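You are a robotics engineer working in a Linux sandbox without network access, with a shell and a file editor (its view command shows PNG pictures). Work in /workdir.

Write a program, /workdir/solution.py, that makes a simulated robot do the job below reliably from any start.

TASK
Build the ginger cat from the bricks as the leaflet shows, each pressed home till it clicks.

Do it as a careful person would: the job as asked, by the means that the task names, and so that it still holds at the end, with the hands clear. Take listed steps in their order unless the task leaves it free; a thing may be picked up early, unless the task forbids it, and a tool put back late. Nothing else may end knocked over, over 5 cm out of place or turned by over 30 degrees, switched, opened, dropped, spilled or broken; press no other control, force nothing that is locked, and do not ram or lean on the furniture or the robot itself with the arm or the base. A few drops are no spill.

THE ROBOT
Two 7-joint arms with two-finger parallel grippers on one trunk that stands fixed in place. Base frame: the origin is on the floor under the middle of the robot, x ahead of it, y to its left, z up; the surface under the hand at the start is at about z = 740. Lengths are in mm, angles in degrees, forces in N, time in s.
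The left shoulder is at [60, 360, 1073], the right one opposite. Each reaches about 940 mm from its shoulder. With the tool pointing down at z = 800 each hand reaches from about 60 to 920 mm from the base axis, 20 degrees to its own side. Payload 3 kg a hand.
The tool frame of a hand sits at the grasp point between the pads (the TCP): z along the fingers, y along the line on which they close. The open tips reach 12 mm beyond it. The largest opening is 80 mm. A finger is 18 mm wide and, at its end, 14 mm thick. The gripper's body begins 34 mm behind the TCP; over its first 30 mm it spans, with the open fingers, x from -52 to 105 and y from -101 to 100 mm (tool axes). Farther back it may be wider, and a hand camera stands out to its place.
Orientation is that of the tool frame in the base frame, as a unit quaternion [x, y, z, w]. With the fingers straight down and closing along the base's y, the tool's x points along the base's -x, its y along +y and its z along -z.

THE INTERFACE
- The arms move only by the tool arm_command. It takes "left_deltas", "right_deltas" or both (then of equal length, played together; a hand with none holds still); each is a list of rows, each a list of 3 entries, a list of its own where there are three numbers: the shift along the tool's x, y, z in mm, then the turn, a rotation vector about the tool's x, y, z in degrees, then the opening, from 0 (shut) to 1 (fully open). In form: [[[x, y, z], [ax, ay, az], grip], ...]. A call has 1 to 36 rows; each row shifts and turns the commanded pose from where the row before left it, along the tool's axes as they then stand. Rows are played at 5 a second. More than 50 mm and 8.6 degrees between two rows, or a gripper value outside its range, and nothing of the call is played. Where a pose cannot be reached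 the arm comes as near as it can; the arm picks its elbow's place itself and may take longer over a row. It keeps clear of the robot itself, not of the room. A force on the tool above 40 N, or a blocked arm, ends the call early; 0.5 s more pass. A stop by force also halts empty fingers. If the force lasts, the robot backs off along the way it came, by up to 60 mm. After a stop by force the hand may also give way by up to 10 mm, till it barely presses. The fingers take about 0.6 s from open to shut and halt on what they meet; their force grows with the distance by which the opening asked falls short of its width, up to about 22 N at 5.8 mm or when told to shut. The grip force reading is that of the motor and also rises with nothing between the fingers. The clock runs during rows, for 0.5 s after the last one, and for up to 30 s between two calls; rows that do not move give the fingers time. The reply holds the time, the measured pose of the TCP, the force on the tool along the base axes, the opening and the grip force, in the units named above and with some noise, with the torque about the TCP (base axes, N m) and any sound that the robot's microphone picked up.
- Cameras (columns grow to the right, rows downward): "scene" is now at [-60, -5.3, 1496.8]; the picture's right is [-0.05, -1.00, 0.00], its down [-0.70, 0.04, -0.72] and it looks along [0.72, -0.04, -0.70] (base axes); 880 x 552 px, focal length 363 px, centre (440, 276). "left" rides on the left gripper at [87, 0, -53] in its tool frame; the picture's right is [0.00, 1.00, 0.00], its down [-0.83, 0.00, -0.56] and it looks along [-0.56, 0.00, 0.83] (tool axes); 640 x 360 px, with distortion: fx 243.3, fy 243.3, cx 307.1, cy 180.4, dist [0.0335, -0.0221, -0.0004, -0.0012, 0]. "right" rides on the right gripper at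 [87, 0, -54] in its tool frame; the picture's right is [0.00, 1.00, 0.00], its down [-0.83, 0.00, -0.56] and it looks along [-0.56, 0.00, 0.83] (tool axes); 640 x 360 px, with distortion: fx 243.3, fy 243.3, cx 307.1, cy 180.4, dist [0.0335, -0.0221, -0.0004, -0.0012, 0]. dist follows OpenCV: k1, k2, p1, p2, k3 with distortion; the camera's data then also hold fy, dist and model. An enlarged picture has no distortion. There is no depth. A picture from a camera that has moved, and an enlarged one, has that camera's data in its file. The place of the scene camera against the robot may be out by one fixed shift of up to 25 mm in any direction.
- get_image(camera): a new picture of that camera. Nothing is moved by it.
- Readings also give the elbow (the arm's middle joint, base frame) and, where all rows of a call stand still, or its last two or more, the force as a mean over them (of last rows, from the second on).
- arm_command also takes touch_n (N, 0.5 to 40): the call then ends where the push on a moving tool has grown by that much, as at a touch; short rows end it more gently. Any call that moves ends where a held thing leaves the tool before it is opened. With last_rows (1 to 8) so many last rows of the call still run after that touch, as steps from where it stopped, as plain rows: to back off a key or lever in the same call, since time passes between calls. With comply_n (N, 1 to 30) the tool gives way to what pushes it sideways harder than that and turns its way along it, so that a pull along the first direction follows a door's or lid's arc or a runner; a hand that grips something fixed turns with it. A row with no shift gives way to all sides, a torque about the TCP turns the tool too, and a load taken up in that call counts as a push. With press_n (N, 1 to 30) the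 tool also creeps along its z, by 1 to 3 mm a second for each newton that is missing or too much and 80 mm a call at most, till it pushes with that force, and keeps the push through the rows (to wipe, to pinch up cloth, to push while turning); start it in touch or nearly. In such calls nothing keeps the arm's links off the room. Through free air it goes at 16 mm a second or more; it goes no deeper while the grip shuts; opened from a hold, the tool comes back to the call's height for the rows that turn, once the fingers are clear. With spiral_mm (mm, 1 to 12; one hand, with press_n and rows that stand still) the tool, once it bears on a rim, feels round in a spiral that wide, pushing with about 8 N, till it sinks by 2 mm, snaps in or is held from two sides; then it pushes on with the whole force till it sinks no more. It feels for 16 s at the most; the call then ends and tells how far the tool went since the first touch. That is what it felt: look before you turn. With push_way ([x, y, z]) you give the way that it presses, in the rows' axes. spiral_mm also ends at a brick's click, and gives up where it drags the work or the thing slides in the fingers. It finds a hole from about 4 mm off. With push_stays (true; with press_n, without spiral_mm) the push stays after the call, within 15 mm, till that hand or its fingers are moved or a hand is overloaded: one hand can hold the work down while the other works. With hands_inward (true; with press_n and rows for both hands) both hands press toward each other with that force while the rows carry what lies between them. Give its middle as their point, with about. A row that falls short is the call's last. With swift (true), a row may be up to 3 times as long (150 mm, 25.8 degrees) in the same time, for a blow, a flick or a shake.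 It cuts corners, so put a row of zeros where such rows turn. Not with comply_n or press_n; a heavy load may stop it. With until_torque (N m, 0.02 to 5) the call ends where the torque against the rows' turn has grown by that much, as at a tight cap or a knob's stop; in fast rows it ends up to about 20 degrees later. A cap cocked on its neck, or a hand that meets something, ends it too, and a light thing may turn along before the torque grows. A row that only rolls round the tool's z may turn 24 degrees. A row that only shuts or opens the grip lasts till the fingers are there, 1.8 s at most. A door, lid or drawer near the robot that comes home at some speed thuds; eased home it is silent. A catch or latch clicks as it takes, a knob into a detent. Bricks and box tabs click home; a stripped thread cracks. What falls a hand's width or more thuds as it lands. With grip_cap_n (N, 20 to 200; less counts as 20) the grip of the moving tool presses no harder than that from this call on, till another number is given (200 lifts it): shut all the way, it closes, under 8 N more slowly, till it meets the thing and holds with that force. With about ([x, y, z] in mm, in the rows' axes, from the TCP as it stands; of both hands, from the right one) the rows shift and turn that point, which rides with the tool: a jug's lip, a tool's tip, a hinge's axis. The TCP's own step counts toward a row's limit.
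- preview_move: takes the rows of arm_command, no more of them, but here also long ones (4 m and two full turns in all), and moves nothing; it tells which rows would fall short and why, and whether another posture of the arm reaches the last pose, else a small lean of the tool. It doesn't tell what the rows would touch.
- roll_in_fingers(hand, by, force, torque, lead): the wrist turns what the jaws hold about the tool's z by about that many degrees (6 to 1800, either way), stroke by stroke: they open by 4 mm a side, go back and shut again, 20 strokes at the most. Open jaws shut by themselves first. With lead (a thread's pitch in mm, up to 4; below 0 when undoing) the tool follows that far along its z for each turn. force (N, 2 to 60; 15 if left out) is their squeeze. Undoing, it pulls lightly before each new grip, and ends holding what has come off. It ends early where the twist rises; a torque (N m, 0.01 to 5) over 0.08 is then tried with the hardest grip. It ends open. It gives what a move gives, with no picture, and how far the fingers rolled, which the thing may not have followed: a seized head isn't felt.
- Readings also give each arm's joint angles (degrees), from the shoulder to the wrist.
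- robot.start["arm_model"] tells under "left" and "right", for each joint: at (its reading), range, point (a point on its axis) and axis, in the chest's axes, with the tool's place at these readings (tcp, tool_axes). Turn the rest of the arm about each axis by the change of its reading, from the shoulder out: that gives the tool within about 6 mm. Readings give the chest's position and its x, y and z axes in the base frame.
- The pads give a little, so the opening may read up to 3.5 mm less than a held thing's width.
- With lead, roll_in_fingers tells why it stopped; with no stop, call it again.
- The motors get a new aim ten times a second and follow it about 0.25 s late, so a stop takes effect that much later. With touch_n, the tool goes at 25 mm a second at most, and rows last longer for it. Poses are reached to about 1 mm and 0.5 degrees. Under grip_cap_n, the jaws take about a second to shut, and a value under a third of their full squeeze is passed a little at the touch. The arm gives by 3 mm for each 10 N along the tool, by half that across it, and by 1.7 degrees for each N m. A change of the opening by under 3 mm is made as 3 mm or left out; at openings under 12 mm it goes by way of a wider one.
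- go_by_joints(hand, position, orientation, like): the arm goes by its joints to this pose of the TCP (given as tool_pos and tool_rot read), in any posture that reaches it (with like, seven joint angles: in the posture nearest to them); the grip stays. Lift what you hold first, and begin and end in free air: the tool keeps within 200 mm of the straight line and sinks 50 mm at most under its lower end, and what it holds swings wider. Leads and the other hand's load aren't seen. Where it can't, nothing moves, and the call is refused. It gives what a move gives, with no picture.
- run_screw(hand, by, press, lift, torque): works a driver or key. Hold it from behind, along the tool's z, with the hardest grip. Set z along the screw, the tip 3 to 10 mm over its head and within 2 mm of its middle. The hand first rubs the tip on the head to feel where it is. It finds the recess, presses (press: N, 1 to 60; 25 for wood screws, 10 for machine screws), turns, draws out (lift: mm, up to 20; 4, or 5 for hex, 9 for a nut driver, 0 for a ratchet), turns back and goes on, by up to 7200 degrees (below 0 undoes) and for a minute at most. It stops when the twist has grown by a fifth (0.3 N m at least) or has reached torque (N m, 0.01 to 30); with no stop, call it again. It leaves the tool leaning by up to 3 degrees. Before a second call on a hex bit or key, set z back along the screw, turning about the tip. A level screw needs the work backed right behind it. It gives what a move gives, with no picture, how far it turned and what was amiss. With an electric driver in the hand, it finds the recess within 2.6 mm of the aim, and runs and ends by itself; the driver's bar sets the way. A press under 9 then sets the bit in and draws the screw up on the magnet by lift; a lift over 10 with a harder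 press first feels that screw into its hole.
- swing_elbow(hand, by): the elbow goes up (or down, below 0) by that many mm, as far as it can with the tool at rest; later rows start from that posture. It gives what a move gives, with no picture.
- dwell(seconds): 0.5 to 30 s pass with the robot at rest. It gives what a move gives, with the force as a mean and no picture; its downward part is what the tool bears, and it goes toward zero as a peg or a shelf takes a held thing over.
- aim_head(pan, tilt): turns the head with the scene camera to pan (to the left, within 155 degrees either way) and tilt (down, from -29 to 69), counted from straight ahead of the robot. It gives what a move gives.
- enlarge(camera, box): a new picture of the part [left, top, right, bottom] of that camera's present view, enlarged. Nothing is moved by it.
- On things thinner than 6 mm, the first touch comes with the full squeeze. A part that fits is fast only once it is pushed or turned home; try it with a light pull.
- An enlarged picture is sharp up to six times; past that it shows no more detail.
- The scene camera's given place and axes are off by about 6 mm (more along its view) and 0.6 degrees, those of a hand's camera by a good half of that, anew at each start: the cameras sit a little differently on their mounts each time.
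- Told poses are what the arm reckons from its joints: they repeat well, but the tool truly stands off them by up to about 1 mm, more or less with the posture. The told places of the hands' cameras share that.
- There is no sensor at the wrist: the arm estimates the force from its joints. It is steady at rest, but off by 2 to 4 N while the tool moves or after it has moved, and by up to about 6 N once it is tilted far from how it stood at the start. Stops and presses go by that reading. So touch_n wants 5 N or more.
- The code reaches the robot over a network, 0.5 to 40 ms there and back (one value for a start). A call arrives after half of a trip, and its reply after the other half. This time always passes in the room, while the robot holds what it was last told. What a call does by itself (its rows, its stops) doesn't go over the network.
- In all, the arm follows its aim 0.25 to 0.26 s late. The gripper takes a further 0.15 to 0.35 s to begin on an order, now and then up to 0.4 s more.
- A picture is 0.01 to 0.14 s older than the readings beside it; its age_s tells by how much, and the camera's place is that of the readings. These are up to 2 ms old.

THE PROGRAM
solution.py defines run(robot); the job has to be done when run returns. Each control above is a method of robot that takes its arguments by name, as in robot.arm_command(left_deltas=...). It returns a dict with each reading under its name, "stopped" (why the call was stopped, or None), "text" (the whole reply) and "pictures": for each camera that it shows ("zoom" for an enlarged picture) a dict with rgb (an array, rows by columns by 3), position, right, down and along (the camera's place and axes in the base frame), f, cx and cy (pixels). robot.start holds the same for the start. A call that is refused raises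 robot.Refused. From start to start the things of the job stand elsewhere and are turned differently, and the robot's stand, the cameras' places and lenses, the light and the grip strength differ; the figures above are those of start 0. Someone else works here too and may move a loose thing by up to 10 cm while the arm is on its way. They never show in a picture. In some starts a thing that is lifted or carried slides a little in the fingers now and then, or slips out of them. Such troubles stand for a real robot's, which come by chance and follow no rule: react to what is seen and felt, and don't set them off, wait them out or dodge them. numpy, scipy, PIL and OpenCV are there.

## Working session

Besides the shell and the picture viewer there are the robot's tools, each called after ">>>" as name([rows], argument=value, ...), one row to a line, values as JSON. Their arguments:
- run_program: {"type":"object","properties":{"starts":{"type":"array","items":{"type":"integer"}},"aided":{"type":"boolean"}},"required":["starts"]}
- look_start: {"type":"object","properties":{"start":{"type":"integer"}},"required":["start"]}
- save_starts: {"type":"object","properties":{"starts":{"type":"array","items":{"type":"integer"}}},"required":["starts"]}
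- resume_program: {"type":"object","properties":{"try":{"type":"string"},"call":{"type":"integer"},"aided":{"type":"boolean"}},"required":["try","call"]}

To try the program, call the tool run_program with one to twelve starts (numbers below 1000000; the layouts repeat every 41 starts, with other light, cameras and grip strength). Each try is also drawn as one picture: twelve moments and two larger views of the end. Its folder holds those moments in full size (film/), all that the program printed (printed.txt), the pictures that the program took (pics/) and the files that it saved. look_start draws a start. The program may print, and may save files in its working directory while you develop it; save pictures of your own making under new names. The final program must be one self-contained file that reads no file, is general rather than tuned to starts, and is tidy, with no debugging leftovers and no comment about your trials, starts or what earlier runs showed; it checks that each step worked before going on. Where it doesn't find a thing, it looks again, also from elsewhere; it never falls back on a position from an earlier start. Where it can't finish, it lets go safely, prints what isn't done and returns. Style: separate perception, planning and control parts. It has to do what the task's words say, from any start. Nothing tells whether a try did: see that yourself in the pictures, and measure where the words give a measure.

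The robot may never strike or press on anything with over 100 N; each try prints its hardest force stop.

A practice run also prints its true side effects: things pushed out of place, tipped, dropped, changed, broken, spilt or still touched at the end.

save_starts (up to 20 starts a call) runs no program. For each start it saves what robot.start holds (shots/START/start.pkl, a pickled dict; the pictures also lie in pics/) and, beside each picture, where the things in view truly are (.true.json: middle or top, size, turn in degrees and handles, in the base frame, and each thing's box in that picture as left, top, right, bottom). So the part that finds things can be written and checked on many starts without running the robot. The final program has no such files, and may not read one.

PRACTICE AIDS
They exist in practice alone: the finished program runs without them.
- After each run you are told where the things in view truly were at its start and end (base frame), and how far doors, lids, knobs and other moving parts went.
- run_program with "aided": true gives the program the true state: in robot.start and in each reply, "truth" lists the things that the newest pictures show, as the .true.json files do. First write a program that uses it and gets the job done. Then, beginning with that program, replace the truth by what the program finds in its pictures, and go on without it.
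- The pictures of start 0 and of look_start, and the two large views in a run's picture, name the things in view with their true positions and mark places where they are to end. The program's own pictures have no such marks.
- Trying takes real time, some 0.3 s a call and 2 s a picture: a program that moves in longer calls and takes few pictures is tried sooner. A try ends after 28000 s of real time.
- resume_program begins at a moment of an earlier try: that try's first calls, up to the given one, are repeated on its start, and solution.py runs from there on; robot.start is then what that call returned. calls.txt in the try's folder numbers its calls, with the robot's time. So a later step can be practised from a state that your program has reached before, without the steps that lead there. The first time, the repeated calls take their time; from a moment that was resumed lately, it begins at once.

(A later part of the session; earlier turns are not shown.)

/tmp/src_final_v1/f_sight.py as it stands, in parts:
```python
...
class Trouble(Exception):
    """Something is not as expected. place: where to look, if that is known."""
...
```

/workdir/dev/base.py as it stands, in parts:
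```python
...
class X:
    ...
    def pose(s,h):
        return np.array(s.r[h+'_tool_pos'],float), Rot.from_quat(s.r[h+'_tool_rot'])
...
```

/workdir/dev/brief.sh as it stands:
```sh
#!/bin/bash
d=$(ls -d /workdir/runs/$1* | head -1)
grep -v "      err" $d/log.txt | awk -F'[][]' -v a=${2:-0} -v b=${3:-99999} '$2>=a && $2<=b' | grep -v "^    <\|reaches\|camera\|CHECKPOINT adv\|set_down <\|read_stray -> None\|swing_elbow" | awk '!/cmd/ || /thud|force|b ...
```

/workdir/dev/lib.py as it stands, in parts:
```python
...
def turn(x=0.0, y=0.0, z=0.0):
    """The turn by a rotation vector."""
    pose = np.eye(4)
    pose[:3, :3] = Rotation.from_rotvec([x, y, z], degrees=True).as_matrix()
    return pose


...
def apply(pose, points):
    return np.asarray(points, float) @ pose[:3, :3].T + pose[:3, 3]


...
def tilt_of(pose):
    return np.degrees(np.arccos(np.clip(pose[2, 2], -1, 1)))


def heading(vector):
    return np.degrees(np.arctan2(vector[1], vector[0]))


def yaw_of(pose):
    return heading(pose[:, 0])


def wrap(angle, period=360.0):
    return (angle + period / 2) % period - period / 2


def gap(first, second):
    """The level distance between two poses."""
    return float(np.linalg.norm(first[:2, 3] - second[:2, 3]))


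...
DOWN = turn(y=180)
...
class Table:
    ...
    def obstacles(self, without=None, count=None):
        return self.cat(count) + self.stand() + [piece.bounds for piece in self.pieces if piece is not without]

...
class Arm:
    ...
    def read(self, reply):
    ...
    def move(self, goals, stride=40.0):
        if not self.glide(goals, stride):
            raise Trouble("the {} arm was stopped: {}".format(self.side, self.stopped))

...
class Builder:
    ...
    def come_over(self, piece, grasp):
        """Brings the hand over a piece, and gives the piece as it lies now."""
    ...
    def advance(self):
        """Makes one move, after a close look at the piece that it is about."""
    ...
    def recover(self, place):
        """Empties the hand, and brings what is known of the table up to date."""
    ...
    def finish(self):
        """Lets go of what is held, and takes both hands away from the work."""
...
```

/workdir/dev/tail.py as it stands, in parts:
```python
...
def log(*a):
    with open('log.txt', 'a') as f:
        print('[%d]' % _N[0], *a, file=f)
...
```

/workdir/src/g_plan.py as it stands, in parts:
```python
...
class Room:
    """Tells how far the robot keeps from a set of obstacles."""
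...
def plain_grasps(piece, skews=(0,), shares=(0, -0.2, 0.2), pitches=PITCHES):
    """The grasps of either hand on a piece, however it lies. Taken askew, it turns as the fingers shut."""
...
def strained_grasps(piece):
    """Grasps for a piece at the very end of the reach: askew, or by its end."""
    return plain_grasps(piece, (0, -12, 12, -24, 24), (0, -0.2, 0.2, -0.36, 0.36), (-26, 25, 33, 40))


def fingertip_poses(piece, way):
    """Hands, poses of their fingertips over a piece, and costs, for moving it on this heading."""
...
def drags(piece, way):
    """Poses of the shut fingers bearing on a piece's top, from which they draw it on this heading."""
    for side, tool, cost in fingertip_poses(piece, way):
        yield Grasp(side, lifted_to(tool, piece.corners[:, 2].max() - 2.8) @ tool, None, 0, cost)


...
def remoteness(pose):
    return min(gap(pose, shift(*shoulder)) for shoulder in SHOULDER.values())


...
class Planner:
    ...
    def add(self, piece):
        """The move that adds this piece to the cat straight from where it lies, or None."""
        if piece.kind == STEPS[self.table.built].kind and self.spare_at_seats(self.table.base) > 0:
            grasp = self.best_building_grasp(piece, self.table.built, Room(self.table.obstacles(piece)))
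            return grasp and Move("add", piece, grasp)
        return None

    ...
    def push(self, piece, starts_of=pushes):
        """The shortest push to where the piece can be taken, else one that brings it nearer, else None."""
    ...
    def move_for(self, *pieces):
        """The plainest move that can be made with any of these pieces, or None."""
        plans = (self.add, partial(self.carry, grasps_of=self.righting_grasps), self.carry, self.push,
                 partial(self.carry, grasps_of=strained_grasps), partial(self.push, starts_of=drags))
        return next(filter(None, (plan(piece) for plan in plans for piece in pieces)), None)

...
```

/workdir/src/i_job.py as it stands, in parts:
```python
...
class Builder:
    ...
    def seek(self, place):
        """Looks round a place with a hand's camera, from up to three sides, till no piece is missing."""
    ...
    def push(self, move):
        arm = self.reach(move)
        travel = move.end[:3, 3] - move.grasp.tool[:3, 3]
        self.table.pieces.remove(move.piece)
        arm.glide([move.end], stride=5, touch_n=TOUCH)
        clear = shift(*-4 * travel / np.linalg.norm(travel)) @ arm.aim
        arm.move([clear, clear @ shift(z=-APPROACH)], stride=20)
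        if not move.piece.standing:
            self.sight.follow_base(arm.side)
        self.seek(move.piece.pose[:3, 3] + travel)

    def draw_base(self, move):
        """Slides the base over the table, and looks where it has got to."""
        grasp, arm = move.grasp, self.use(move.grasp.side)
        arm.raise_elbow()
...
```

```bash
cd /workdir; grep -E "\] push <" runs/*/log.txt | sed -E 's/ +/ /g; s/([0-9][0-9])\.[0-9]*/\1/g; s/\[ /[/g' | cut -c1-250 | tail -40; echo; grep -E "\] carry <" runs/*/log.txt | grep -E "cost (3[0-9]|[4-9][0-9])\." | sed -E 's/ +/ /g; s/([0-9][0-9])\.[0-9]*/\1/g; s/\[ /[/g'| cut -c1-250 | tail -40; grep -E "TROUBLE the fingers missed" runs/*/log.txt | cut -c1-150
```

```text
runs/018_start1/log.txt:[37] push <push <orange 2x2 brick [849 30 740 72 0. -0. ] 0.88> <grasp left [841 -4.94 767 -197 -7.65 -23 ] open 0 cost 14> end [847 14 767 -197 -7.65 -23 ]>
runs/018_start1/log.txt:[47] push <push <orange 2x2 brick [854 42 740 72 0. -0. ] 0.87> <grasp left [846 7.55 767 -197 -7.72 -23] open 0 cost 14> end [852 26 767 -197 -7.72 -23]>
runs/018_start1/log.txt:[133] push <push <orange 2x6 brick [869 -352 740 96 0. -0. ] 0.81> <grasp right [898 -349 766 6.5 1.7 -14 ] open 0 cost 9.3> end [868 -353 766 6.5 1.7 -14 ]>
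runs/018_start3/log.txt:[118] push <push <orange 2x6 brick [878 -341 740 74 -0. 0. ] 0.80> <grasp right [907 -349 767 164 -6.72 -24] open 0 cost 12> end [878 -341 767 164 -6.72 -24]>
runs/019_start1/log.txt:[37] push <push <orange 2x2 brick [849 30 740 72 0. -0. ] 0.86> <grasp left [841 -4.65 767 -197 -7.61 -23] open 0 cost 14> end [847 14 767 -197 -7.61 -23]>
runs/019_start1/log.txt:[47] push <push <orange 2x2 brick [853 43 740 72 0. -0. ] 0.84> <grasp left [845 8.4 767 -197 -7.66 -23 ] open 0 cost 14> end [851 27 767 -197 -7.66 -23 ]>
runs/019_start3/log.txt:[333] push <push <orange 2x6 brick [878 -340 740 74 0. -0. ] 0.82> <grasp right [907 -348 767 164 -6.67 -24] open 0 cost 12> end [878 -340 767 164 -6.67 -24]>
runs/021_start4/log.txt:[46] push <push <orange 2x6 brick [885 -242 740 98 0. -0. ] 0.85> <grasp right [913 -237 767 188 5.05 -32] open 0 cost 15> end [844 -248 767 188 5.05 -32]>
runs/025_start5/log.txt:[112] push <push <orange 2x6 brick [898 -268 740 93 0. -0. ] 0.85> <grasp right [926 -267 767 183 1.86 -32] open 0 cost 15> end [856 -271 767 183 1.86 -32]>
runs/027_start10/log.txt:[47] push <push <orange 2x6 brick [855 -271 740 88 -0. 0. ] 0.82> <grasp right [884 -271 766 178 -0.45 -14] open 0 cost 9.3> end [865 -271 766 178 -0.45 -14]>
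runs/027_start14/log.txt:[116] push <push <orange 2x6 brick [852 -356 740 86 -0. -0. ] 0.81> <grasp right [881 -358 766 -3.92 -1.03 -14] open 0 cost 9.3> end [861 -357 766 -3.92 -1.03 -14]>
runs/027_start16/log.txt:[116] push <push <orange 2x6 brick [874 -304 740 106 -0. 0. ] 0.76> <grasp right [902 -295 767 196 7.02 -23] open 0 cost 12> end [874 -304 767 196 7.02 -23]>
runs/027_start9/log.txt:[46] push <push <orange 2x6 brick [878 -314 740 103 -0. 0. ] 0.78> <grasp right [907 -307 767 193 5.86 -24 ] open 0 cost 12> end [868 -317 767 193 5.86 -24 ]>
runs/028_start18/log.txt:[112] push <push <orange 2x6 brick [901 -314 740 66 0. -0. ] 0.87> <grasp right [927 -325 767 156 -12 -30] open 0 cost 15> end [890 -309 767 156 -12 -30]>
runs/028_start41/log.txt:[420] push <push <orange 2x2 slope [684 -149 743 -132 -5.95 7.34] 0.79> <grasp left [704 -125 773 17 10 -32] open 0 cost 27> end [690 -140 773 17 10 -32]>
runs/028_start42/log.txt:[43] push <push <orange 2x2 brick [849 30 740 72 0. -0. ] 0.87> <grasp left [841 -4.49 767 -197 -7.57 -23] open 0 cost 14> end [847 14 767 -197 -7.57 -23]>
runs/028_start42/log.txt:[56] push <push <orange 2x2 brick [854 42 740 72 0. 0. ] 0.87> <grasp left [846 7.44 767 -197 -7.49 -23] open 0 cost 14> end [852 26 767 -197 -7.49 -23]>
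runs/028_start42/log.txt:[148] push <push <orange 2x6 brick [868 -353 740 96 -0. -0. ] 0.78> <grasp right [897 -350 766 6.11 1.6 -14] open 0 cost 9.3> end [868 -353 766 6.11 1.6 -14]>
runs/028_start44/log.txt:[137] push <push <orange 2x6 brick [879 -339 740 74 -0. 0. ] 0.78> <grasp right [907 -347 767 164 -6.58 -24] open 0 cost 12> end [879 -339 767 164 -6.58 -24]>
runs/028_start45/log.txt:[46] push <push <orange 2x6 brick [887 -243 740 98 -0. -0. ] 0.83> <grasp right [915 -239 767 188 5.04 -32] open 0 cost 15> end [846 -249 767 188 5.04 -32]>
runs/031_start26/log.txt:[35] push <push <orange 2x3 brick [861 43 740 123 -0. -0. ] 0.81> <grasp left [882 71 767 3.41 2.02 -33] open 0 cost 39> end [857 55 767 3.41 2.02 -33]>
runs/031_start26/log.txt:[148] push <push <orange 2x6 brick [897 -277 740 62 0. -0. ] 0.82> <grasp right [922 -289 767 152 -15 -29] open 0 cost 15> end [895 -276 767 152 -15 -29]>
runs/032_start26/log.txt:[131] push <push <orange 2x6 brick [897 -277 740 62 0. -0. ] 0.83> <grasp right [922 -290 767 152 -15 -29] open 0 cost 15> end [895 -276 767 152 -15 -29]>
runs/034_start14/log.txt:[150] push <push <orange 2x6 brick [852 -356 740 85 -0. -0. ] 0.82> <grasp right [881 -358 766 -4.18 -1.09 -14] open 0 cost 9.3> end [861 -357 766 -4.18 -1.09 -14]>

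runs/021_start5/log.txt:[126] carry <carry <white 2x2 brick [694 -233 755 151 -57 0.06] 0.80> <grasp right [704 -233 758 184 -0. 0. ] open 44 cost 89> end [693 -230 760 154 -20 -43]>
runs/023_start1/log.txt:[58] carry <carry <green 1x2 brick [638 163 747 -168 -57 0. ] 0.85> <grasp left [619 161 756 5.78 2.62 -25] open 44 cost 46> end [631 157 762 65 -43 19]>
runs/023_start3/log.txt:[83] carry <carry <green 1x2 brick [734 -4.41 755 -151 -0. 57 ] 0.73> <grasp left [727 8.85 758 -61 -13 -7.22] open 28 cost 55> end [648 116 762 -151 23 -42]>
runs/023_start7/log.txt:[141] carry <carry <brown 1x2 brick [692 -341 747 59 -57 -0. ] 0.78> <grasp right [684 -332 762 -48 -19 -17] open 44 cost 70> end [629 -243 760 161 -15 -45]>
runs/024_start13/log.txt:[525] carry <carry <orange 2x2 slope [629 -124 755 102 57 -0. ] 0.73> <grasp left [614 -133 758 30 13 -22] open 44 cost 46> end [646 -163 762 -179 0.21 -48 ]>
runs/024_start14/log.txt:[188] carry <carry <white 2x2 brick [753 -316 755 26 -57 -0. ] 0.81> <grasp right [737 -319 758 193 9.46 -38] open 44 cost 64> end [715 -240 762 193 -6.15 25]>
runs/024_start9/log.txt:[92] carry <carry <orange 2x2 tile [687 -334 755 39 -57 0. ] 0.90> <grasp right [684 -340 764 69 24 -9.27] open 44 cost 69> end [664 -394 756 69 -37 14]>
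runs/025_start5/log.txt:[121] carry <carry <orange 2x6 brick [835 -272 740 93 -0. -0. ] 0.86> <grasp right [834 -253 759 -86 -0. -0. ] open 38 cost 35> end [596 -66 759 -56 -0. -0. ]>
runs/025_start8/log.txt:[34] carry <carry <orange 2x2 brick [893 87 740 18 0. -0. ] 0.86> <grasp left [877 88 762 -5.03 -2.28 -25 ] open 54 cost 45> end [604 132 762 -5.03 -2.28 -25 ]>
runs/027_start16/log.txt:[34] carry <carry <orange 2x2 brick [870 38 740 20 0. -0. ] 0.84> <grasp left [854 39 756 -183 -1.47 -24] open 54 cost 40> end [651 30 756 -183 -1.47 -24]>
runs/031_start26/log.txt:[158] carry <carry <orange 2x6 brick [877 -266 740 62 -0. 0. ] 0.77> <grasp right [885 -250 762 62 23 -11] open 44 cost 34> end [699 -433 762 62 23 -11]>
runs/032_start26/log.txt:[141] carry <carry <orange 2x6 brick [877 -266 740 62 -0. -0. ] 0.80> <grasp right [885 -250 762 62 23 -11 ] open 44 cost 33> end [609 -133 762 62 23 -11 ]>
runs/034_start8/log.txt:[38] carry <carry <orange 2x2 brick [894 87 740 18 0. -0. ] 0.85> <grasp left [877 89 762 -5.08 -2.3 -25 ] open 54 cost 45> end [604 132 762 -5.08 -2.3 -25 ]>
runs/019_start3/log.txt:[279] TROUBLE the fingers missed the orange 2x2 brick [861.9  -48.   762.16]
runs/021_start5/log.txt:[53] TROUBLE the fingers missed the white 2x2 brick [ 617.25 -196.51  740.  ]
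runs/021_start5/log.txt:[115] TROUBLE the fingers missed the white 2x2 brick [ 680.29 -236.89  761.85]
runs/023_start1/log.txt:[37] TROUBLE the fingers missed the orange 2x2 tile [ 616.03 -310.97  740.  ]
runs/024_start14/log.txt:[56] TROUBLE the fingers missed the orange 2x4 plate [667.51 -32.11 750.6 ]
runs/024_start9/log.txt:[40] TROUBLE the fingers missed the orange 2x4 plate [866.57 224.07 740.  ]
runs/025_start8/log.txt:[51] TROUBLE the fingers missed the white 2x2 brick [ 713.43 -268.06  740.  ]
runs/027_start11/log.txt:[82] TROUBLE the fingers missed the orange 2x2 brick [ 703.88 -457.87  740.  ]
runs/031_start26/log.txt:[96] TROUBLE the fingers missed the orange 2x2 brick [ 615.74 -477.76  740.  ]
runs/034_start8/log.txt:[44] TROUBLE the fingers missed the orange 2x2 brick [894.1   87.56 740.  ]
```

```bash
cd /workdir; python3 - <<'E'
p='src/g_plan.py'; s=open(p).read()
s=s.replace('''    return plain_grasps(piece, (0, -12, 12, -24, 24), (0, -0.2, 0.2, -0.36, 0.36), (-26, 25, 33, 40))
''','''    leaning = (-26, 25, 33, 40)
    yield from plain_grasps(piece, skews=(-12, 12, -18, 18, -24, 24), pitches=leaning)
    yield from plain_grasps(piece, shares=(-0.36, 0.36), pitches=leaning)
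''')
s=s.replace('''                 partial(self.carry, grasps_of=strained_grasps), partial(self.push, starts_of=drags))''','''                 partial(self.push, starts_of=drags), partial(self.carry, grasps_of=strained_grasps))''')
open(p,'w').write(s)
E
cat > dev/x14.py <<'E'

# test hook: drag several pieces
def _entry(builder, **extra):
    b, t, P = builder, builder.table, builder.planner
    b.advance()
    for _ in range(2):
        far = max(t.pieces, key=lambda p: remoteness(p.pose))
        if remoteness(far.pose) > 835: b.advance()
    seen = set()
    for piece in sorted(t.pieces, key=lambda p: -remoteness(p.pose)):
        key = (piece.kind.form, piece.kind.columns)
        if key in seen: continue
        seen.add(key)
        try:
            piece = min((p for p in t.pieces if p.kind == piece.kind), key=lambda p: gap(p.pose, piece.pose))
            room = Room(t.obstacles(piece))
            m = P.push(piece, lambda p, w: (g for g in drags(p, w) if tilt_of(g.tool @ DOWN) > 30))
            if not m: log('TEST none', piece.kind); continue
            piece = b.come_over(piece, m.grasp)
            m = P.push(piece, lambda p, w: (g for g in drags(p, w) if tilt_of(g.tool @ DOWN) > 30))
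            travel = m.end[:3, 3] - m.grasp.tool[:3, 3]
            b.push(m)
            now = min((p for p in t.pieces if p.kind == piece.kind), key=lambda p: gap(p.pose, piece.pose))
            log('TEST', piece.kind, 'asked', travel, 'went', now.pose[:3, 3] - piece.pose[:3, 3], 'turn', wrap(yaw_of(now.pose) - yaw_of(piece.pose), piece.kind.period), now.standing)
        except Trouble as e:
            log('TEST trouble', e); b.recover(getattr(e, 'place', None))
    b.finish()
E
python3 dev/state.py 034_start8; python3 dev/state.py 034_start8 34; dev/build.sh dev/S.py dev/x14.py; cd dev; python3 sim.py 8 1 10 11
```

```text
/workdir/runs/034_start8 [(34, 'advance 0'), (55, 'advance 0'), (72, 'advance 1'), (108, 'advance 2'), (127, 'advance 2'), (144, 'advance 3'), (158, 'advance 3'), (176, 'advance 4'), (189, 'advance 4'), (206, 'advance 5'), (224, 'advance 6'), (236, 'advance 6'), (253, 'advance 7'), (269, 'advance 8'), (304, 'advance 9'), (322, 'advance 9'), (339, 'advance 10'), (349, 'advance 10'), (367, 'advance 11'), (385, 'advance 12'), (394, 'advance 12'), (402, 'advance 12'), (410, 'advance 12'), (418, 'advance 12'), (426, 'advance 12'), (434, 'advance 12'), (442, 'advance 12'), (450, 'advance 12'), (458, 'advance 12')]
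034_start8 34 advance 0
8 20 2.3s 0.7s 13 0:push*(orange 2x2 brick l 40 50mm) 3:carry(orange 2x2 brick l -15 218mm) 4:carry(orange 2x6 brick r -15 123mm) 6:carry(brown 2x2 brick r -15 48mm) 10:carry(white 2x4 brick l 0 235mm) 12:carry(orange 2x2 brick l 25 259mm) 13:carry(orange 1x2 brick l 0 24mm) 14:carry(green 1x2 brick l 0 35mm) 15:carry(green 1x2 brick l 0 58mm) 16:carry(white 1x2 brick l 0 109mm) 17:carry(orange 2x4 plate l 0 87mm) 18:carry(orange 2x2 slope l 0 113mm) 19:carry(orange 2x2 slope r -15 69mm)
1 20 2.9s 1.0s 10 0:carry*(orange 2x2 brick l 0 201mm) 0:push*(orange 2x2 brick l 33 20mm) 0:carry*(orange 2x2 brick l 25 262mm) 4:push(orange 2x6 brick r 25 30mm) 6:carry(brown 2x2 brick r -15 82mm) 10:carry(white 2x4 brick l 0 114mm) 16:carry(white 1x2 brick l 0 133mm) 17:carry(orange 2x4 plate l 33 268mm) 18:carry(orange 2x2 slope l 0 172mm) 19:carry(orange 2x2 slope r 15 60mm)
10 19 1.9s 0.5s 10 0:carry*(orange 2x3 brick l 33 296mm) 0:push*(orange 2x6 brick r 15 20mm) 3:carry(orange 2x2 brick l 0 170mm) 10:carry(white 2x4 brick l 0 107mm) 11:carry(brown 1x2 brick r 0 4mm) 12:carry(orange 2x2 brick l -15 129mm) 16:carry(white 1x2 brick l 0 94mm) 17:carry(orange 2x4 plate l 25 235mm) 18:carry(orange 2x2 slope l 0 248mm) FAIL no orange 2x2 slope is in sight
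11 20 1.6s 0.5s 10 0:push*(orange 2x6 brick r 33 40mm) 3:carry(orange 2x2 brick l 0 64mm) 4:carry(orange 2x6 brick r -15 274mm) 7:carry(orange 2x3 brick l -15 144mm) 10:carry(white 2x4 brick l 0 206mm) 12:carry(orange 2x2 brick l 40 274mm) 13:carry(orange 1x2 brick l 0 59mm) 17:carry(orange 2x4 plate l 0 193mm) 18:carry(orange 2x2 slope r 25 94mm) 19:carry(orange 2x2 slope l 0 134mm)
```

>>> resume_program(try="034_start8", call=34)

```text
start 8: the program ran to its end; ended at 338 s after 126 calls; force stops 0; side effects: none; picture: runs/035_start8/film.png
truly, at the start (base frame, mm): green base plate middle [758.0, -73.0, 745.0], turned -63.0 degrees; white two-by-two brick middle [714.0, -268.0, 752.0], turned 55.0 degrees; white two-by-two brick middle [776.0, -383.0, 752.0], turned -119.0 degrees; orange two-by-two brick middle [726.0, -453.0, 752.0], turned -102.0 degrees; orange two-by-two brick middle [896.0, 88.0, 752.0], turned -71.0 degrees; orange two-by-six brick middle [859.0, -338.0, 752.0], turned 66.0 degrees; orange two-by-three brick middle [623.0, 13.0, 752.0], turned -124.0 degrees; brown two-by-two brick middle [864.0, -228.0, 752.0], turned -98.0 degrees; white two-by-two brick middle [592.0, -340.0, 752.0], turned 100.0 degrees; orange two-by-two building tile middle [650.0, -369.0, 743.0], turned 96.0 degrees; red two-by-two building plate middle [784.0, -315.0, 745.0], turned -102.0 degrees; brown one-by-two brick middle [610.0, -226.0, 752.0], turned -114.0 degrees; white two-by-four brick middle [840.0, 214.0, 752.0], turned -88.0 degrees; orange one-by-two brick middle [679.0, 61.0, 752.0], turned -96.0 degrees; orange two-by-two brick middle [828.0, 64.0, 752.0], turned 112.0 degrees; green one-by-two brick middle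 [700.0, 124.0, 752.0], turned -80.0 degrees
truly, at the end (base frame, mm): green base plate middle [758.0, -73.0, 745.0], turned -63.0 degrees; white two-by-two brick middle [714.0, -268.0, 752.0], turned 55.0 degrees; white two-by-two brick middle [776.0, -383.0, 752.0], turned -119.0 degrees; orange two-by-two brick middle [726.0, -453.0, 752.0], turned -102.0 degrees; orange two-by-two brick middle [624.0, 132.0, 752.0], turned -72.0 degrees; orange two-by-six brick middle [860.0, -338.0, 752.0], turned 65.0 degrees; orange two-by-three brick middle [609.0, 22.0, 752.0], turned -124.0 degrees; brown two-by-two brick middle [864.0, -228.0, 752.0], turned -98.0 degrees; white two-by-two brick middle [592.0, -340.0, 752.0], turned 100.0 degrees; orange two-by-two building tile middle [666.0, -367.0, 743.0], turned 96.0 degrees; red two-by-two building plate middle [787.0, -300.0, 745.0], turned -103.0 degrees; brown one-by-two brick middle [610.0, -226.0, 752.0], turned -114.0 degrees; white two-by-four brick middle [839.0, 233.0, 752.0], turned -88.0 degrees; orange one-by-two brick middle [668.0, 62.0, 748.0], turned -96.0 degrees; orange two-by-two brick middle [842.0, 69.0, 752.0], turned 112.0 degrees; green one-by-two brick middle [700.0, 124.0, 752.0], turned -80.0 degrees
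```

```bash
cd /workdir; dev/brief.sh 035_start8 0 9999 230; grep -A14 "\] push" runs/035_start8/log.txt | grep cmd | sed -E 's/ +/ /g; s/ J \[.*//' | cut -c1-170 | head -60
```

```text
[38] look_at_piece -> <orange 2x2 brick [893 88 740 19 0. -0. ] 0.76>
[38] push <push <orange 2x2 brick [893 88 740 19 0. -0. ] 0.76> <grasp left [894 87 775 -190 -6.26 -32 ] open 0 cost 17> end [877 135 775 -190 -6.26 -32 ]>
[43] seek [877 135 740 ]
[49] look_at_piece -> <orange 2x2 brick [879 125 740 18 -0. 0. ] 0.79>
[49] carry <carry <orange 2x2 brick [879 125 740 18 -0. 0. ] 0.79> <grasp left [872 123 756 -161 7.89 -23] open 44 cost 22> end [613 128 756 -161 7.89 -23]>
[62] look_at_piece -> <orange 2x2 slope [884 -441 740 97 0. 0. ] 0.84>
[62] push <push <orange 2x2 slope [884 -441 740 97 0. 0. ] 0.84> <grasp right [885 -447 775 187 4.3 -32] open 0 cost 9.9> end [883 -427 775 187 4.3 -32]>
[67] seek [881 -422 740 ]
[69] TEST orange 2x2 slope asked [-2.61 19 0. ] went [-0.67 12 -0. ] turn 0.49018013218744727 True
[73] look_at_piece -> <orange 2x2 brick [826 62 740 21 0. 0. ] 0.85>
[73] push <push <orange 2x2 brick [826 62 740 21 0. 0. ] 0.85> <grasp left [827 63 775 -158 12 -30] open 0 cost 9.9> end [845 70 775 -158 12 -30]>
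[78] seek [845 70 740 ]
[81] TEST orange 2x2 brick asked [18 7.42 0. ] went [16 6.4 -0. ] turn -0.2527078415494728 True
[84] look_at_piece -> <orange 2x6 brick [858 -337 740 65 -0. -0. ] 0.87>
[84] push <push <orange 2x6 brick [858 -337 740 65 -0. -0. ] 0.87> <grasp right [859 -337 775 155 -13 -29] open 0 cost 9.9> end [867 -319 775 155 -13 -29]>
[89] seek [867 -319 740 ]
[91] TEST orange 2x6 brick asked [8.35 18 0. ] went [0.77 -0.13 -0. ] turn 0.03583318174273131 True
[95] look_at_piece -> <white 2x4 brick [839 215 740 91 0. -0. ] 0.90>
[95] push <push <white 2x4 brick [839 215 740 91 0. -0. ] 0.90> <grasp left [839 214 775 91 -32 -1.12] open 0 cost 9.9> end [838 234 775 91 -32 -1.12]>
[100] seek [838 235 740 ]
[102] TEST white 2x4 brick asked [-0.68 19 0. ] went [-0.63 17 -0. ] turn -0.03357456085042543 True
[105] look_at_piece -> <orange 2x4 plate [763 126 740 72 0. -0. ] 0.86>
[105] push <push <orange 2x4 plate [763 126 740 72 0. -0. ] 0.86> <grasp left [763 125 763 72 -31 10] open 0 cost 9.9> end [769 144 763 72 -31 10]>
[110] seek [769 145 740 ]
[112] TEST orange 2x4 plate asked [6.12 19 0. ] went [4.68 15 -0. ] turn -0.017657706568286358 True
[116] look_at_piece -> <red 2x2 plate [783 -315 740 77 -0. -0. ] 0.87>
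[116] push <push <red 2x2 plate [783 -315 740 77 -0. -0. ] 0.87> <grasp right [783 -316 763 77 -32 6.95] open 0 cost 9.9> end [787 -296 763 77 -32 6.95]>
[121] seek [787 -295 740 ]
[123] TEST red 2x2 plate asked [4.21 19 0. ] went [2.96 15 -0. ] turn -0.23136846344696949 True
[127] look_at_piece -> <orange 1x2 brick [677 60 740 173 0. 0. ] 0.86>
[127] push <push <orange 1x2 brick [677 60 740 173 0. 0. ] 0.86> <grasp left [677 60 775 -186 -3.61 -32 ] open 0 cost 9.9> end [657 62 775 -186 -3.61 -32 ]>
[132] seek [657 62 740 ]
[136] read_stray -> <orange 1x2 brick [678 60 747 6.62 -57 -0. ] 0.72>
[136] TEST orange 1x2 brick asked [-19 2.19 0. ] went [1.81 0.32 7.75] turn 12 False
[140] look_at_piece -> <orange 2x3 brick [622 13 740 56 0. -0. ] 0.85>
[140] push <push <orange 2x3 brick [622 13 740 56 0. -0. ] 0.85> <grasp left [623 13 775 -213 -18 -27] open 0 cost 9.9> end [606 24 775 -213 -18 -27]>
[146] seek [605 25 740 ]
[149] TEST orange 2x3 brick asked [-16 11 0. ] went [-13 8.41 -0. ] turn 0.18925625543283786 True
[152] look_at_piece -> <orange 2x2 tile [649 -369 740 5.52 0. -0. ] 0.90>
[152] push <push <orange 2x2 tile [649 -369 740 5.52 0. -0. ] 0.90> <grasp right [648 -369 758 5.52 -3.18 32] open 0 cost 9.9> end [668 -367 758 5.52 -3.18 32]>
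[157] seek [669 -367 740 ]
[159] TEST orange 2x2 tile asked [19 1.92 0. ] went [16 1.64 -0. ] turn 0.07953794373574397 True
[40] cmd l 25 t80 [ 875.8 91.3 806.2 -190.53 -6.13 -32.34] F [1.4, 1.2, 2.5] o 0.0 23.3
[41] cmd l 10 t83 [ 894.9 88. 778.1 -191.14 -6.2 -32.44] F [-0.3, 2.0, 4.8] o 0.0 24.3 {'touch_n': 9.0}
[42] cmd l 12 t86 [ 878. 134. 778.3 -191.14 -6.31 -32.43] F [2.2, -1.6, 4.0] o 0.0 23.0 {'touch_n': 9.0}
[43] cmd l 8 t88 [ 842.2 138.9 834.2 -191.12 -6.06 -32.31] F [1.6, 1.4, -0.5] o 0.0 23.5
[45] cmd l 29 t95 [799.1 156. 850.2 -15.06 -0.05 -0.34] F [1.7, -0.9, 0.4] o 79.7 0.1
[64] cmd r 3 t132 [ 867.1 -449.9 805.7 187.41 4.32 -32.56] F [-0.7, 0.2, -0.3] o 0.0 20.4
[65] cmd r 10 t135 [ 886.2 -448. 775.8 187.41 4.32 -32.56] F [-0.3, 0.0, 1.0] o 0.0 21.0 {'touch_n': 9.0}
[66] cmd r 7 t137 [ 883.9 -428.1 775.4 187.41 4.32 -32.56] F [0.5, -1.9, -1.9] o 0.0 21.2 {'touch_n': 9.0}
[67] cmd r 8 t139 [ 845.6 -436.2 833.9 187.41 4.32 -32.56] F [0.1, -0.3, -1.8] o 0.0 20.9
[68] cmd r 31 t146 [ 842.2 -418.9 849.8 -4.36 -0.12 -0.11] F [-1.4, 0.3, -0.1] o 80.0 0.0
[70] cmd r 10 t149 [ 569.9 -520. 979.7 -0.23 0. 0.11] F [-0.8, 2.0, -2.1] o 80.0 0.1
[75] cmd l 3 t157 [ 808.9 57. 805.7 -158.25 12.46 -30.37] F [1.0, 0.0, 0.3] o 0.0 23.1
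[76] cmd l 10 t159 [ 827.5 63.4 775.9 -158.25 12.46 -30.37] F [0.7, 1.2, 0.1] o 0.0 23.1 {'touch_n': 9.0}
[77] cmd l 7 t161 [ 846.3 70.5 776.1 -158.25 12.46 -30.37] F [0.3, 0.6, 4.3] o 0.0 22.6 {'touch_n': 9.0}
[78] cmd l 8 t163 [ 806.5 54.8 834.3 -158.34 12.28 -30.79] F [1.7, 1.2, -0.5] o 0.0 22.9
[79] cmd l 26 t169 [569.5 519.9 979. 0. -0.34 -0. ] F [0.9, -0.9, -0.5] o 0.0 22.5
[80] cmd r 17 t173 [738.5 12.8 849.2 28.96 0.03 -0.11] F [-0.8, -1.3, -1.8] o 80.0 0.1
[86] cmd r 3 t182 [ 841.2 -329.7 806.2 155.29 -13.84 -30.05] F [-0.4, -0.3, -0.7] o 0.0 23.9
[87] cmd r 10 t184 [ 859.9 -338.4 776.1 155.29 -13.84 -30.05] F [-1.4, 0.2, -0.1] o 0.0 23.2 {'touch_n': 9.0}
[88] cmd r 7 t186 [ 868.2 -319.6 775.7 155.29 -13.84 -30.05] F [1.2, -0.6, -0.5] o 0.0 23.2 {'touch_n': 9.0}
[89] cmd r 8 t189 [ 831.8 -307.7 834.6 155.32 -13.71 -30.05] F [1.5, 0.2, -0.8] o 0.0 23.4
[90] cmd r 26 t194 [ 827.4 -320.9 850.3 3.09 -0.24 0.22] F [0.2, -0.4, -0.4] o 79.8 0.0
[92] cmd r 11 t198 [ 570.1 -520.2 980. 0.34 0.11 -0.11] F [-0.2, 0.8, -1.9] o 79.8 0.2
[97] cmd l 3 t204 [839.1 234.5 805.5 92.11 -33.03 -1.1 ] F [0.7, 2.2, 0.2] o 0.0 22.8
[98] cmd l 10 t207 [838.6 214.9 775.8 92.11 -33.03 -1.1 ] F [1.2, 1.7, 1.7] o 0.0 23.4 {'touch_n': 9.0}
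[99] cmd l 6 t208 [838.4 234.8 776. 92.11 -33.03 -1.1 ] F [-0.1, -0.5, -0.5] o 0.0 23.0 {'touch_n': 9.0}
[100] cmd l 8 t211 [837.3 268.9 834.4 92.11 -33.1 -1.19] F [1.6, -0.9, 1.3] o 0.0 23.6
[101] cmd l 19 t215 [839. 235.6 849.6 -8.95 0.24 0.1 ] F [1.6, -1.6, -1.3] o 80.0 0.1
[107] cmd l 3 t222 [768.9 144.3 793.2 72.28 -31.25 10.11] F [0.9, 0.4, 0.6] o 0.0 23.5
[108] cmd l 10 t224 [763.3 125.7 762.9 72.28 -31.25 10.11] F [0.7, 0.3, 1.9] o 0.0 23.1 {'touch_n': 9.0}
[109] cmd l 6 t226 [769.6 145.3 764. 72.35 -31.37 10.02] F [0.4, -3.3, 1.7] o 0.0 23.9 {'touch_n': 9.0}
[110] cmd l 8 t228 [780. 177.6 821.4 72.28 -31.25 10.11] F [1.1, -1.0, 0.8] o 0.0 23.2
[111] cmd l 18 t232 [769.4 145.5 850.8 -17.02 -0.15 -0.21] F [0.7, 0.9, -0.9] o 79.8 0.0
[113] cmd l 14 t237 [570.4 520.6 979.3 -0.46 -0.34 0.12] F [0.2, -1.4, -0.4] o 79.8 0.1
[118] cmd r 3 t243 [ 788.1 -297.4 792.7 77.64 -32.2 7.21] F [0.7, -0.4, 0.1] o 0.0 22.2
[119] cmd r 10 t245 [ 784. -316.5 763.3 77.64 -32.2 7.21] F [0.4, -0.1, 1.3] o 0.0 22.0 {'touch_n': 9.0}
[120] cmd r 7 t247 [ 787.9 -296.9 763.7 77.64 -32.28 7.13] F [-0.6, -4.3, 1.2] o 0.0 22.0 {'touch_n': 9.0}
[121] cmd r 8 t249 [ 794.7 -263.5 822.1 77.64 -32.28 7.13] F [-0.6, -0.6, -2.3] o 0.0 21.6
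[122] cmd r 16 t253 [ 788. -295.6 850. 5.04 -0.22 -0.24] F [-1.1, 0.3, -0.3] o 79.8 0.1
[124] cmd r 11 t257 [ 570.2 -520.5 980. 0.34 0.23 0.12] F [0.5, 0.2, -0.7] o 79.8 0.0
[129] cmd l 3 t265 [ 658.9 62.3 806.1 -186.21 -3.52 -32.72] F [0.5, 1.7, 1.4] o 0.0 21.3
[130] cmd l 10 t268 [ 678.3 59.7 778.2 -186.1 -3.5 -32.87] F [-0.1, 2.1, 5.7] o 0.0 21.3 {'touch_n': 9.0}
[131] cmd l 7 t270 [ 659. 61.9 775.8 -186.21 -3.52 -32.72] F [2.8, 1.3, 1.8] o 0.0 21.7 {'touch_n': 9.0}
[132] cmd l 8 t272 [ 624.4 65.7 834.3 -186.21 -3.4 -32.73] F [2.2, 1.1, -0.5] o 0.0 21.4
[133] cmd l 30 t278 [570.2 520.5 978.3 -0.23 -0.11 -0.11] F [2.6, 0.1, -0.5] o 0.0 21.3
[134] cmd r 18 t283 [657.7 61.4 848.8 35.17 -0.14 0.07] F [-1.6, -2.1, -0.6] o 79.8 0.0
[142] cmd l 36 t302 [ 612.4 26.9 809.1 -183.44 -19.57 -22.26] F [1.2, 1.1, 0.6] o 0.0 23.2
[143] cmd l 6 t304 [ 607.4 24.9 806.6 -213.62 -18.34 -27.74] F [-0.4, 1.7, 0.6] o 0.0 23.3
[144] cmd l 10 t306 [ 623.4 13.6 776. -213.62 -18.45 -27.7 ] F [-0.1, 1.6, 0.9] o 0.0 23.1 {'touch_n': 9.0}
[145] cmd l 7 t308 [ 607.2 24.4 776.2 -213.62 -18.45 -27.7 ] F [4.7, 1.2, 1.3] o 0.0 23.0 {'touch_n': 9.0}
[146] cmd l 8 t310 [ 578.4 44. 833.9 -213.62 -18.45 -27.7 ] F [1.7, 1.1, 0.3] o 0.0 23.2
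[147] cmd l 33 t317 [571.3 519.8 980.7 -0.23 -0.11 0. ] F [0.0, -1.9, -1.5] o 0.0 23.8
[148] cmd r 17 t321 [605.6 24.9 849.1 35.17 -0.18 -0.18] F [-0.4, -1.4, -0.4] o 79.8 0.1
[154] cmd r 3 t327 [ 668.3 -368. 788.8 5.5 -3.22 33.01] F [-0.4, -0.9, 0.9] o 0.0 23.7
[155] cmd r 10 t329 [ 650.5 -369.2 761.4 5.38 -3.16 32.66] F [1.9, -1.3, 5.6] o 0.0 23.9 {'touch_n': 9.0}
[156] cmd r 7 t331 [ 669.1 -367.1 761.6 5.5 -3.32 32.87] F [-3.9, -1.2, 6.0] o 0.0 23.3 {'touch_n': 9.0}
[157] cmd r 8 t333 [ 702.2 -363.7 817.3 5.5 -3.22 33.01] F [-0.4, -0.3, -2.4] o 0.0 23.2
[158] cmd r 7 t335 [ 668.9 -366.8 849.9 -0.8 -0. -0.23] F [0.7, -0.4, -0.3] o 80.0 0.0
[160] cmd r 8 t338 [ 569.9 -520.5 979.6 -0.23 0. -0. ] F [1.4, 1.4, -2.2] o 80.0 0.0
```

```bash
cd /workdir; python3 - <<'E'
p='src/g_plan.py'; s=open(p).read()
s=s.replace('''    """Poses of the shut fingers bearing on a piece's top, from which they draw it on this heading."""
    for side, tool, cost in fingertip_poses(piece, way):
''','''    """Poses of the shut fingers bearing on a piece's top, from which they draw it on this heading, unless it tips."""
    length, _, height = np.ptp(apply(turn(z=-way), piece.corners), axis=0)
    for side, tool, cost in fingertip_poses(piece, way) if length > height else ():
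''')
open(p,'w').write(s)
p='src/i_job.py'; s=open(p).read()
s=s.replace('''        self.seek(move.piece.pose[:3, 3] + travel)

''','''        self.seek(move.piece.pose[:3, 3] + travel)
        if any(gap(piece.pose, move.piece.pose) < 4 for piece in self.table.pieces):
            raise Trouble("the {} did not follow the fingers".format(move.piece.kind))

''')
open(p,'w').write(s)
E
awk 'length>120 {print FILENAME": "FNR}' src/*.py; dev/build.sh; cat dev/rnd.py; cat src/f_sight.py
```

```text
from sim import *
def random_table(seed):
    r=np.random.default_rng(seed); t=Table(); src=L[r.choice(list(L))]
    t.base=shift(r.uniform(-15,15),r.uniform(-20,20))@src['base']@turn(z=r.uniform(-10,10)); t.leaflet=shift(r.uniform(-10,25),r.uniform(-30,30))@src['leaflet']
    for i in r.permutation(20):
        k=STEPS[i].kind; right=i in (0,1,2,4,5,6,8,9,11,18)
        while True:
            x=r.uniform(570,920) if i!=4 else r.uniform(820,915); y=r.uniform(-500,-150) if right else r.uniform(-20,310)
            p=Piece(k,level_pose(x,y,740,-90+r.uniform(-35,35)))
            if min(np.hypot(x-60,y-360),np.hypot(x-60,y+360))<890 and Room(t.obstacles()).clearance(moved_balls(p.pose,piece_balls(k)))>18: break
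        t.pieces.append(p)
    return t
if __name__=='__main__':
  for seed in range(int(sys.argv[1]),int(sys.argv[2])):
    t=random_table(seed); b,total,worst,out=simulate(t); print(seed,b,'%.1fs %.1fs'%(total,worst),len(out),' '.join(out[-3:]) if b<20 or len(out)>14 else '',flush=True)


# ======================================================================================
# Perception: what is known of the table, and the looks that keep it up to date
# ======================================================================================

class Trouble(Exception):
    """Something is not as expected. place: where to look, if that is known."""

    def __init__(self, message, place=None):
        super().__init__(message)
        self.place = place


class Table:
    """The base with the pieces built so far, the loose pieces and the leaflet."""

    def __init__(self):
        self.base = None
        self.built = 0
        self.pieces = []
        self.leaflet = None

    def cat(self, count=None):
        parts = cat_parts(self.built if count is None else count)
        return [kind.bounds.moved(self.base @ seat) for kind, seat in parts]

    def stand(self):
        return [] if self.leaflet is None else [LEAFLET_STAND.moved(self.leaflet)]

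    def obstacles(self, without=None, count=None):
        return self.cat(count) + self.stand() + [piece.bounds for piece in self.pieces if piece is not without]

    def known(self):
        """Kind and pose of every piece that is surely known: of a kind that is one too many, any may be misread."""
        built, shortfall = [(kind, self.base @ seat) for kind, seat in cat_parts(self.built)], self.shortfall()
        return built + [(piece.kind, piece.pose) for piece in self.pieces if shortfall[piece.kind] >= 0]

    def shortfall(self):
        """For each kind, how many more are needed than are known to lie about."""
        needed = Counter(step.kind for step in STEPS[self.built:])
        needed.subtract(piece.kind for piece in self.pieces)
        return needed

    def missing(self):
        return list(+self.shortfall())

    def credit(self, piece, shortfall):
        """How far a reading is believed: more if it is well seen, less if its kind is one too many."""
        return piece.support + (shortfall[piece.kind] > 0)

    def note(self, seen):
        """Takes in pieces that were just seen. Of two kinds read at one place, the likelier one stays."""
        for piece in seen:
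            rivals = [old for old in self.pieces if piece.overlaps(old)]
            self.pieces = [old for old in self.pieces if old not in rivals]
            shortfall = self.shortfall()
            stronger = [old for old in rivals
                        if old.kind != piece.kind and self.credit(old, shortfall) > self.credit(piece, shortfall)]
            self.pieces += rivals if stronger else [piece]


class Sight:
    """Takes pictures and reads the table's state from them."""

    def __init__(self, robot, arms, table):
        self.robot, self.arms, self.table = robot, arms, table
        self.lenses, self.mounts, self.corrections = {}, {}, {}
        for name, picture in robot.start["pictures"].items():
            self.lenses[name] = picture["rgb"].shape[1::-1], (picture["cx"], picture["cy"]), picture["f"]
            self.mounts[name] = inverse(self.carrier(name)) @ camera_pose(picture)
            self.corrections[name] = np.eye(4)

    # ---- taking pictures

    def carrier(self, name):
        return self.arms[name].pose if name in self.arms else np.eye(4)

    def pixels(self, name, points):
        """Where a camera's whole picture would show these points now."""
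        _, centre, focal_length = self.lenses[name]
        local = apply(inverse(self.carrier(name) @ self.mounts[name] @ self.corrections[name]), points)
        return centre + focal_length * local[:, :2] / np.maximum(local[:, 2:], 20)

    def enlarge(self, name, pixels):
        """A view of the part of a camera's picture that holds these pixels."""
        size = np.array(self.lenses[name][0])
        low, high = pixels.min(axis=0).clip(0, size), pixels.max(axis=0).clip(0, size)
        span = size * max(np.max((high - low) / size), 1 / 5)
        corner = np.clip((low + high - span) / 2, 0, size - span)
        reply = self.robot.enlarge(camera=name, box=[int(round(edge)) for edge in (*corner, *corner + span)])
        view = View(reply["pictures"]["zoom"], self.corrections[name])
        if name in self.arms:
            view.tool = self.arms[name].pose
            view.blockers = [solid.moved(view.tool) for solid in finger_solids(self.arms[name].gap)]
        return view

    def look(self, name, points):
        return self.enlarge(name, self.pixels(name, points))

    def overview(self, name="scene"):
        return self.look(name, box((520, 1080), (-420, 280), (TABLE_Z, TABLE_Z + 120)))

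    # ---- the table as a whole

    def sight_base(self, name, margin, height_doubt):
        """The camera's told pose and the bare base as this camera sees it, for solve_camera."""
        x, y = BASE.half + margin
        view = self.look(name, apply(self.table.base, box((-x, x), (-y, y), [0])))
        fit = find_base(view, 0, height_doubt)
        return fit and (view.told, inverse(view.pose) @ facing_like(fit.pose, self.table.base))

    def follow_base(self, name):
        """Takes note if the base has been moved."""
        table = self.table
        fit = find_base(self.look(name, apply(table.base, square(170, (0, 90)))), table.built)
        if fit:
            seen = facing_like(fit.pose, table.base)
            if gap(seen, table.base) > 3 or abs(wrap(yaw_of(seen) - yaw_of(table.base))) > 1.5:
                table.base = seen

    def survey(self):
        """Finds the leaflet and the loose pieces with the scene camera; the arms are out of the way."""
        table, overview = self.table, self.overview()
        leaflet = find_leaflet(overview)
        if leaflet:
            table.leaflet = leaflet.pose
        overview = overview.behind(table.cat())
        table.pieces = [piece for piece in table.pieces
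                        if not piece.standing or not overview.shows(piece.corners, -np.inf).all()]
        pixels = self.pixels("scene", box((520, 1010), (-600, 450), [TABLE_Z]))
        low, high, size = pixels.min(axis=0), pixels.max(axis=0), np.array([205, 128])
        counts = np.ceil((high - low - size) / (size - (50, 35))).clip(min=0).astype(int) + 1
        for corner in itertools.product(*map(np.linspace, low, high - size, counts)):
            self.read_pieces(self.enlarge("scene", np.array([corner, corner + size])))

    # ---- loose pieces

    def read_pieces(self, view):
        """Notes the pieces in a view that stand on the table."""
        table = self.table
        others = table.cat() + table.stand() + [piece.bounds for piece in table.pieces if not piece.standing]
        seen = find_pieces(view, [solid.corners for solid in others])
        table.note(seen)
        return [piece for piece in seen if piece in table.pieces]

    def read_stray(self, view, kind, guesses):
        """Notes a piece of this kind in a view, however it lies."""
        table, shortfall = self.table, self.table.shortfall()
        piece = find_stray(view, kind, table.known(), guesses)
        if piece:
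            table.pieces = [old for old in table.pieces if shortfall[old.kind] >= 0 or not piece.overlaps(old)]
            table.pieces.append(piece)
        return piece

    def read_again(self, view, piece):
        self.table.pieces.remove(piece)
        for seen in self.read_pieces(view) if piece.standing else ():
            if seen.kind == piece.kind and gap(seen.pose, piece.pose) < 20:
                if seen.support > 0.68:
                    return seen
                self.table.pieces.remove(seen)
        return self.read_stray(view, piece.kind, [piece.pose]) if piece.kind in self.table.missing() else None

    def look_at_piece(self, side, piece):
        """The piece as the hand's camera finds it now, near where it was, or None."""
        view = self.look(side, piece.corners.mean(axis=0) + square(piece.radius + 35))
        seen = self.read_again(view, piece)
        if seen and seen.standing and seen.kind.form == "tile":
            seen.pose = true_side_up(view, seen)
        return seen

    def look_for_missing(self, side, place):
        """Looks for the missing pieces round a place."""
        table = self.table
        view = self.look(side, place + square(130))
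        self.read_pieces(view)
        view.blockers += table.stand()
        colours = Colours(view)
        for kind in table.missing():
            patches = stray_blobs(view, colours, kind, table.known())
            spots = [view.on_level(centre_of(blob), TABLE_Z + BRICK / 2) for blob in patches]
            for spot in sorted(spots, key=lambda spot: np.linalg.norm(spot - place))[:3]:
                close = self.look(side, spot + square(np.linalg.norm(kind.half) + 30))
                if self.read_stray(close, kind, ()):
                    break

    # ---- the piece in hand, and its seat

    @staticmethod
    def read_hold(view, kind, hold):
        """The pose of a held piece in the tool frame; between the pads it can only slide and swing."""
        across = np.abs(hold[1, :3]) > 0.7
        fits = []
        for angle in (0, 9):
            fitter = EdgeFitter(view, piece_model(kind), view.tool @ hold)
            fitter.search(np.r_[np.where(across, 1.6, 6.4), np.where(across, angle, 0)])
            fitter.refine(np.r_[np.where(across, 1.0, 3.0), np.where(across, 0.5 + angle / 3, 0.5)])
            fits.append(fitter.result())
        fit = fits[int(fits[1].support > fits[0].support + 0.06)]
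        return Fit(inverse(view.tool) @ fit.pose, fit.support, fit.shown)

    def read_cat(self, view):
        """Notes where the cat is in a close view of it. A slight lean takes up the camera's error at its top."""
        level = level_pose(*self.table.base[:3, 3], yaw_of(self.table.base))
        fitter = EdgeFitter(view, cat_model(self.table.built), level).search((5, 5, 0, 0, 0, 2))
        fit = fitter.refine((9, 9, 2, 0, 0, 9)).refine((9, 9, 2, 1, 1, 9)).result()
        if fit.support < 0.5:
            self.follow_base("right")
            raise Trouble("the cat is not where it was")
        self.table.base = fit.pose

    def view_of_seat(self, step, pose):
        """A view of a piece at this pose together with the cat round its seat."""
        around = apply(self.table.base @ step.seat @ turn(z=step.yaw), box((-24, 60), (-45, 45), [0]))
        return self.look("right", np.vstack([apply(pose, step.kind.bounds.corners), around]))

    def look_at_seat(self, step, hold):
        """Finds the held piece and the cat in one picture. Gives the hold."""
        view = self.view_of_seat(step, self.arms["right"].pose @ hold)
        held = self.read_hold(view.behind(self.table.cat()), step.kind, hold)
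        if held.support < 0.45:
            raise Trouble("the {} is not in the fingers as it was taken".format(step.kind))
        self.read_cat(view.behind([step.kind.bounds.moved(view.tool @ held.pose)]))
        return held.pose

    def off_seat(self, step, hold):
        """How far the held piece is off its seat, across the cat."""
        held = self.arms["right"].pose @ hold
        self.read_cat(self.view_of_seat(step, held).behind([step.kind.bounds.moved(held)]))
        return (inverse(self.table.base) @ held)[1, 3]

    def stands_proud(self, step):
        """Whether the piece that was added last is seen to stand over its seat."""
        table = self.table
        view = self.view_of_seat(step, table.base @ step.seat)
        self.read_cat(view.behind(table.cat()[-1:]))
        seat = table.base @ step.seat
        fitter = EdgeFitter(view.behind(table.cat()[:-1]), piece_model(step.kind), shift(z=1.6) @ seat)
        fit = fitter.search((0, 0.8, 3.2, 0, 0, 0)).refine((0.05, 0.5, 9, 0.2, 0.2, 0.1)).result()
        return fit.support > 0.5 and fit.pose[2, 3] - seat[2, 3] > 1.8
```

```bash
cd /workdir/dev; nproc; (python3 rnd.py 0 30 > /tmp/r1.txt & python3 rnd.py 30 60 > /tmp/r2.txt & python3 rnd.py 60 90 > /tmp/r3.txt & python3 sim.py > /tmp/r4.txt; wait); cat /tmp/r1.txt /tmp/r2.txt /tmp/r3.txt | awk '$2<20 || $5>14' | cut -c1-260; cut -c1-40 /tmp/r4.txt
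```

```text
2
16 20 12.3s 2.1s 16 16:carry(white 1x2 brick l 0 111mm) 17:carry(orange 2x4 plate l 0 147mm) 19:carry(orange 2x2 slope l 33 265mm)
25 17 1.1s 0.3s 10 15:carry(green 1x2 brick l 0 190mm) 17:push(orange 2x4 plate l 40 90mm) FAIL there is no way to take the orange 2x4 plate
32 20 12.5s 2.9s 17 17:carry(orange 2x4 plate l 0 178mm) 18:carry(orange 2x2 slope l 0 15mm) 19:carry(orange 2x2 slope r -26 93mm)
82 17 19.8s 2.3s 12 15:carry(green 1x2 brick l 0 79mm) 16:carry(white 1x2 brick l 0 128mm) FAIL there is no way to take the orange 2x4 plate
0 20 2.3s 0.3s 7 3:carry(orange 2x2 bric
1 20 5.7s 1.6s 10 0:carry*(orange 2x2 br
2 19 2.4s 0.3s 9 3:carry(orange 2x2 bric
3 5 1.8s 1.1s 3 3:carry(orange 2x2 brick
4 20 4.0s 1.4s 9 0:carry*(orange 2x3 bri
5 20 5.0s 1.4s 9 3:carry(orange 2x2 bric
6 20 2.1s 0.3s 7 0:carry*(orange 2x3 bri
7 20 2.0s 0.2s 7 3:carry(orange 2x2 bric
8 20 4.9s 1.5s 13 0:push*(orange 2x2 bri
9 20 3.7s 1.3s 9 0:carry*(brown 2x2 bric
10 19 4.1s 1.2s 10 0:carry*(orange 2x3 b
11 20 3.4s 0.9s 10 0:push*(orange 2x6 br
13 20 2.4s 0.2s 7 3:carry(orange 2x2 bri
14 20 4.2s 1.8s 9 3:carry(orange 2x2 bri
15 20 2.3s 0.3s 6 0:carry*(orange 2x2 br
```

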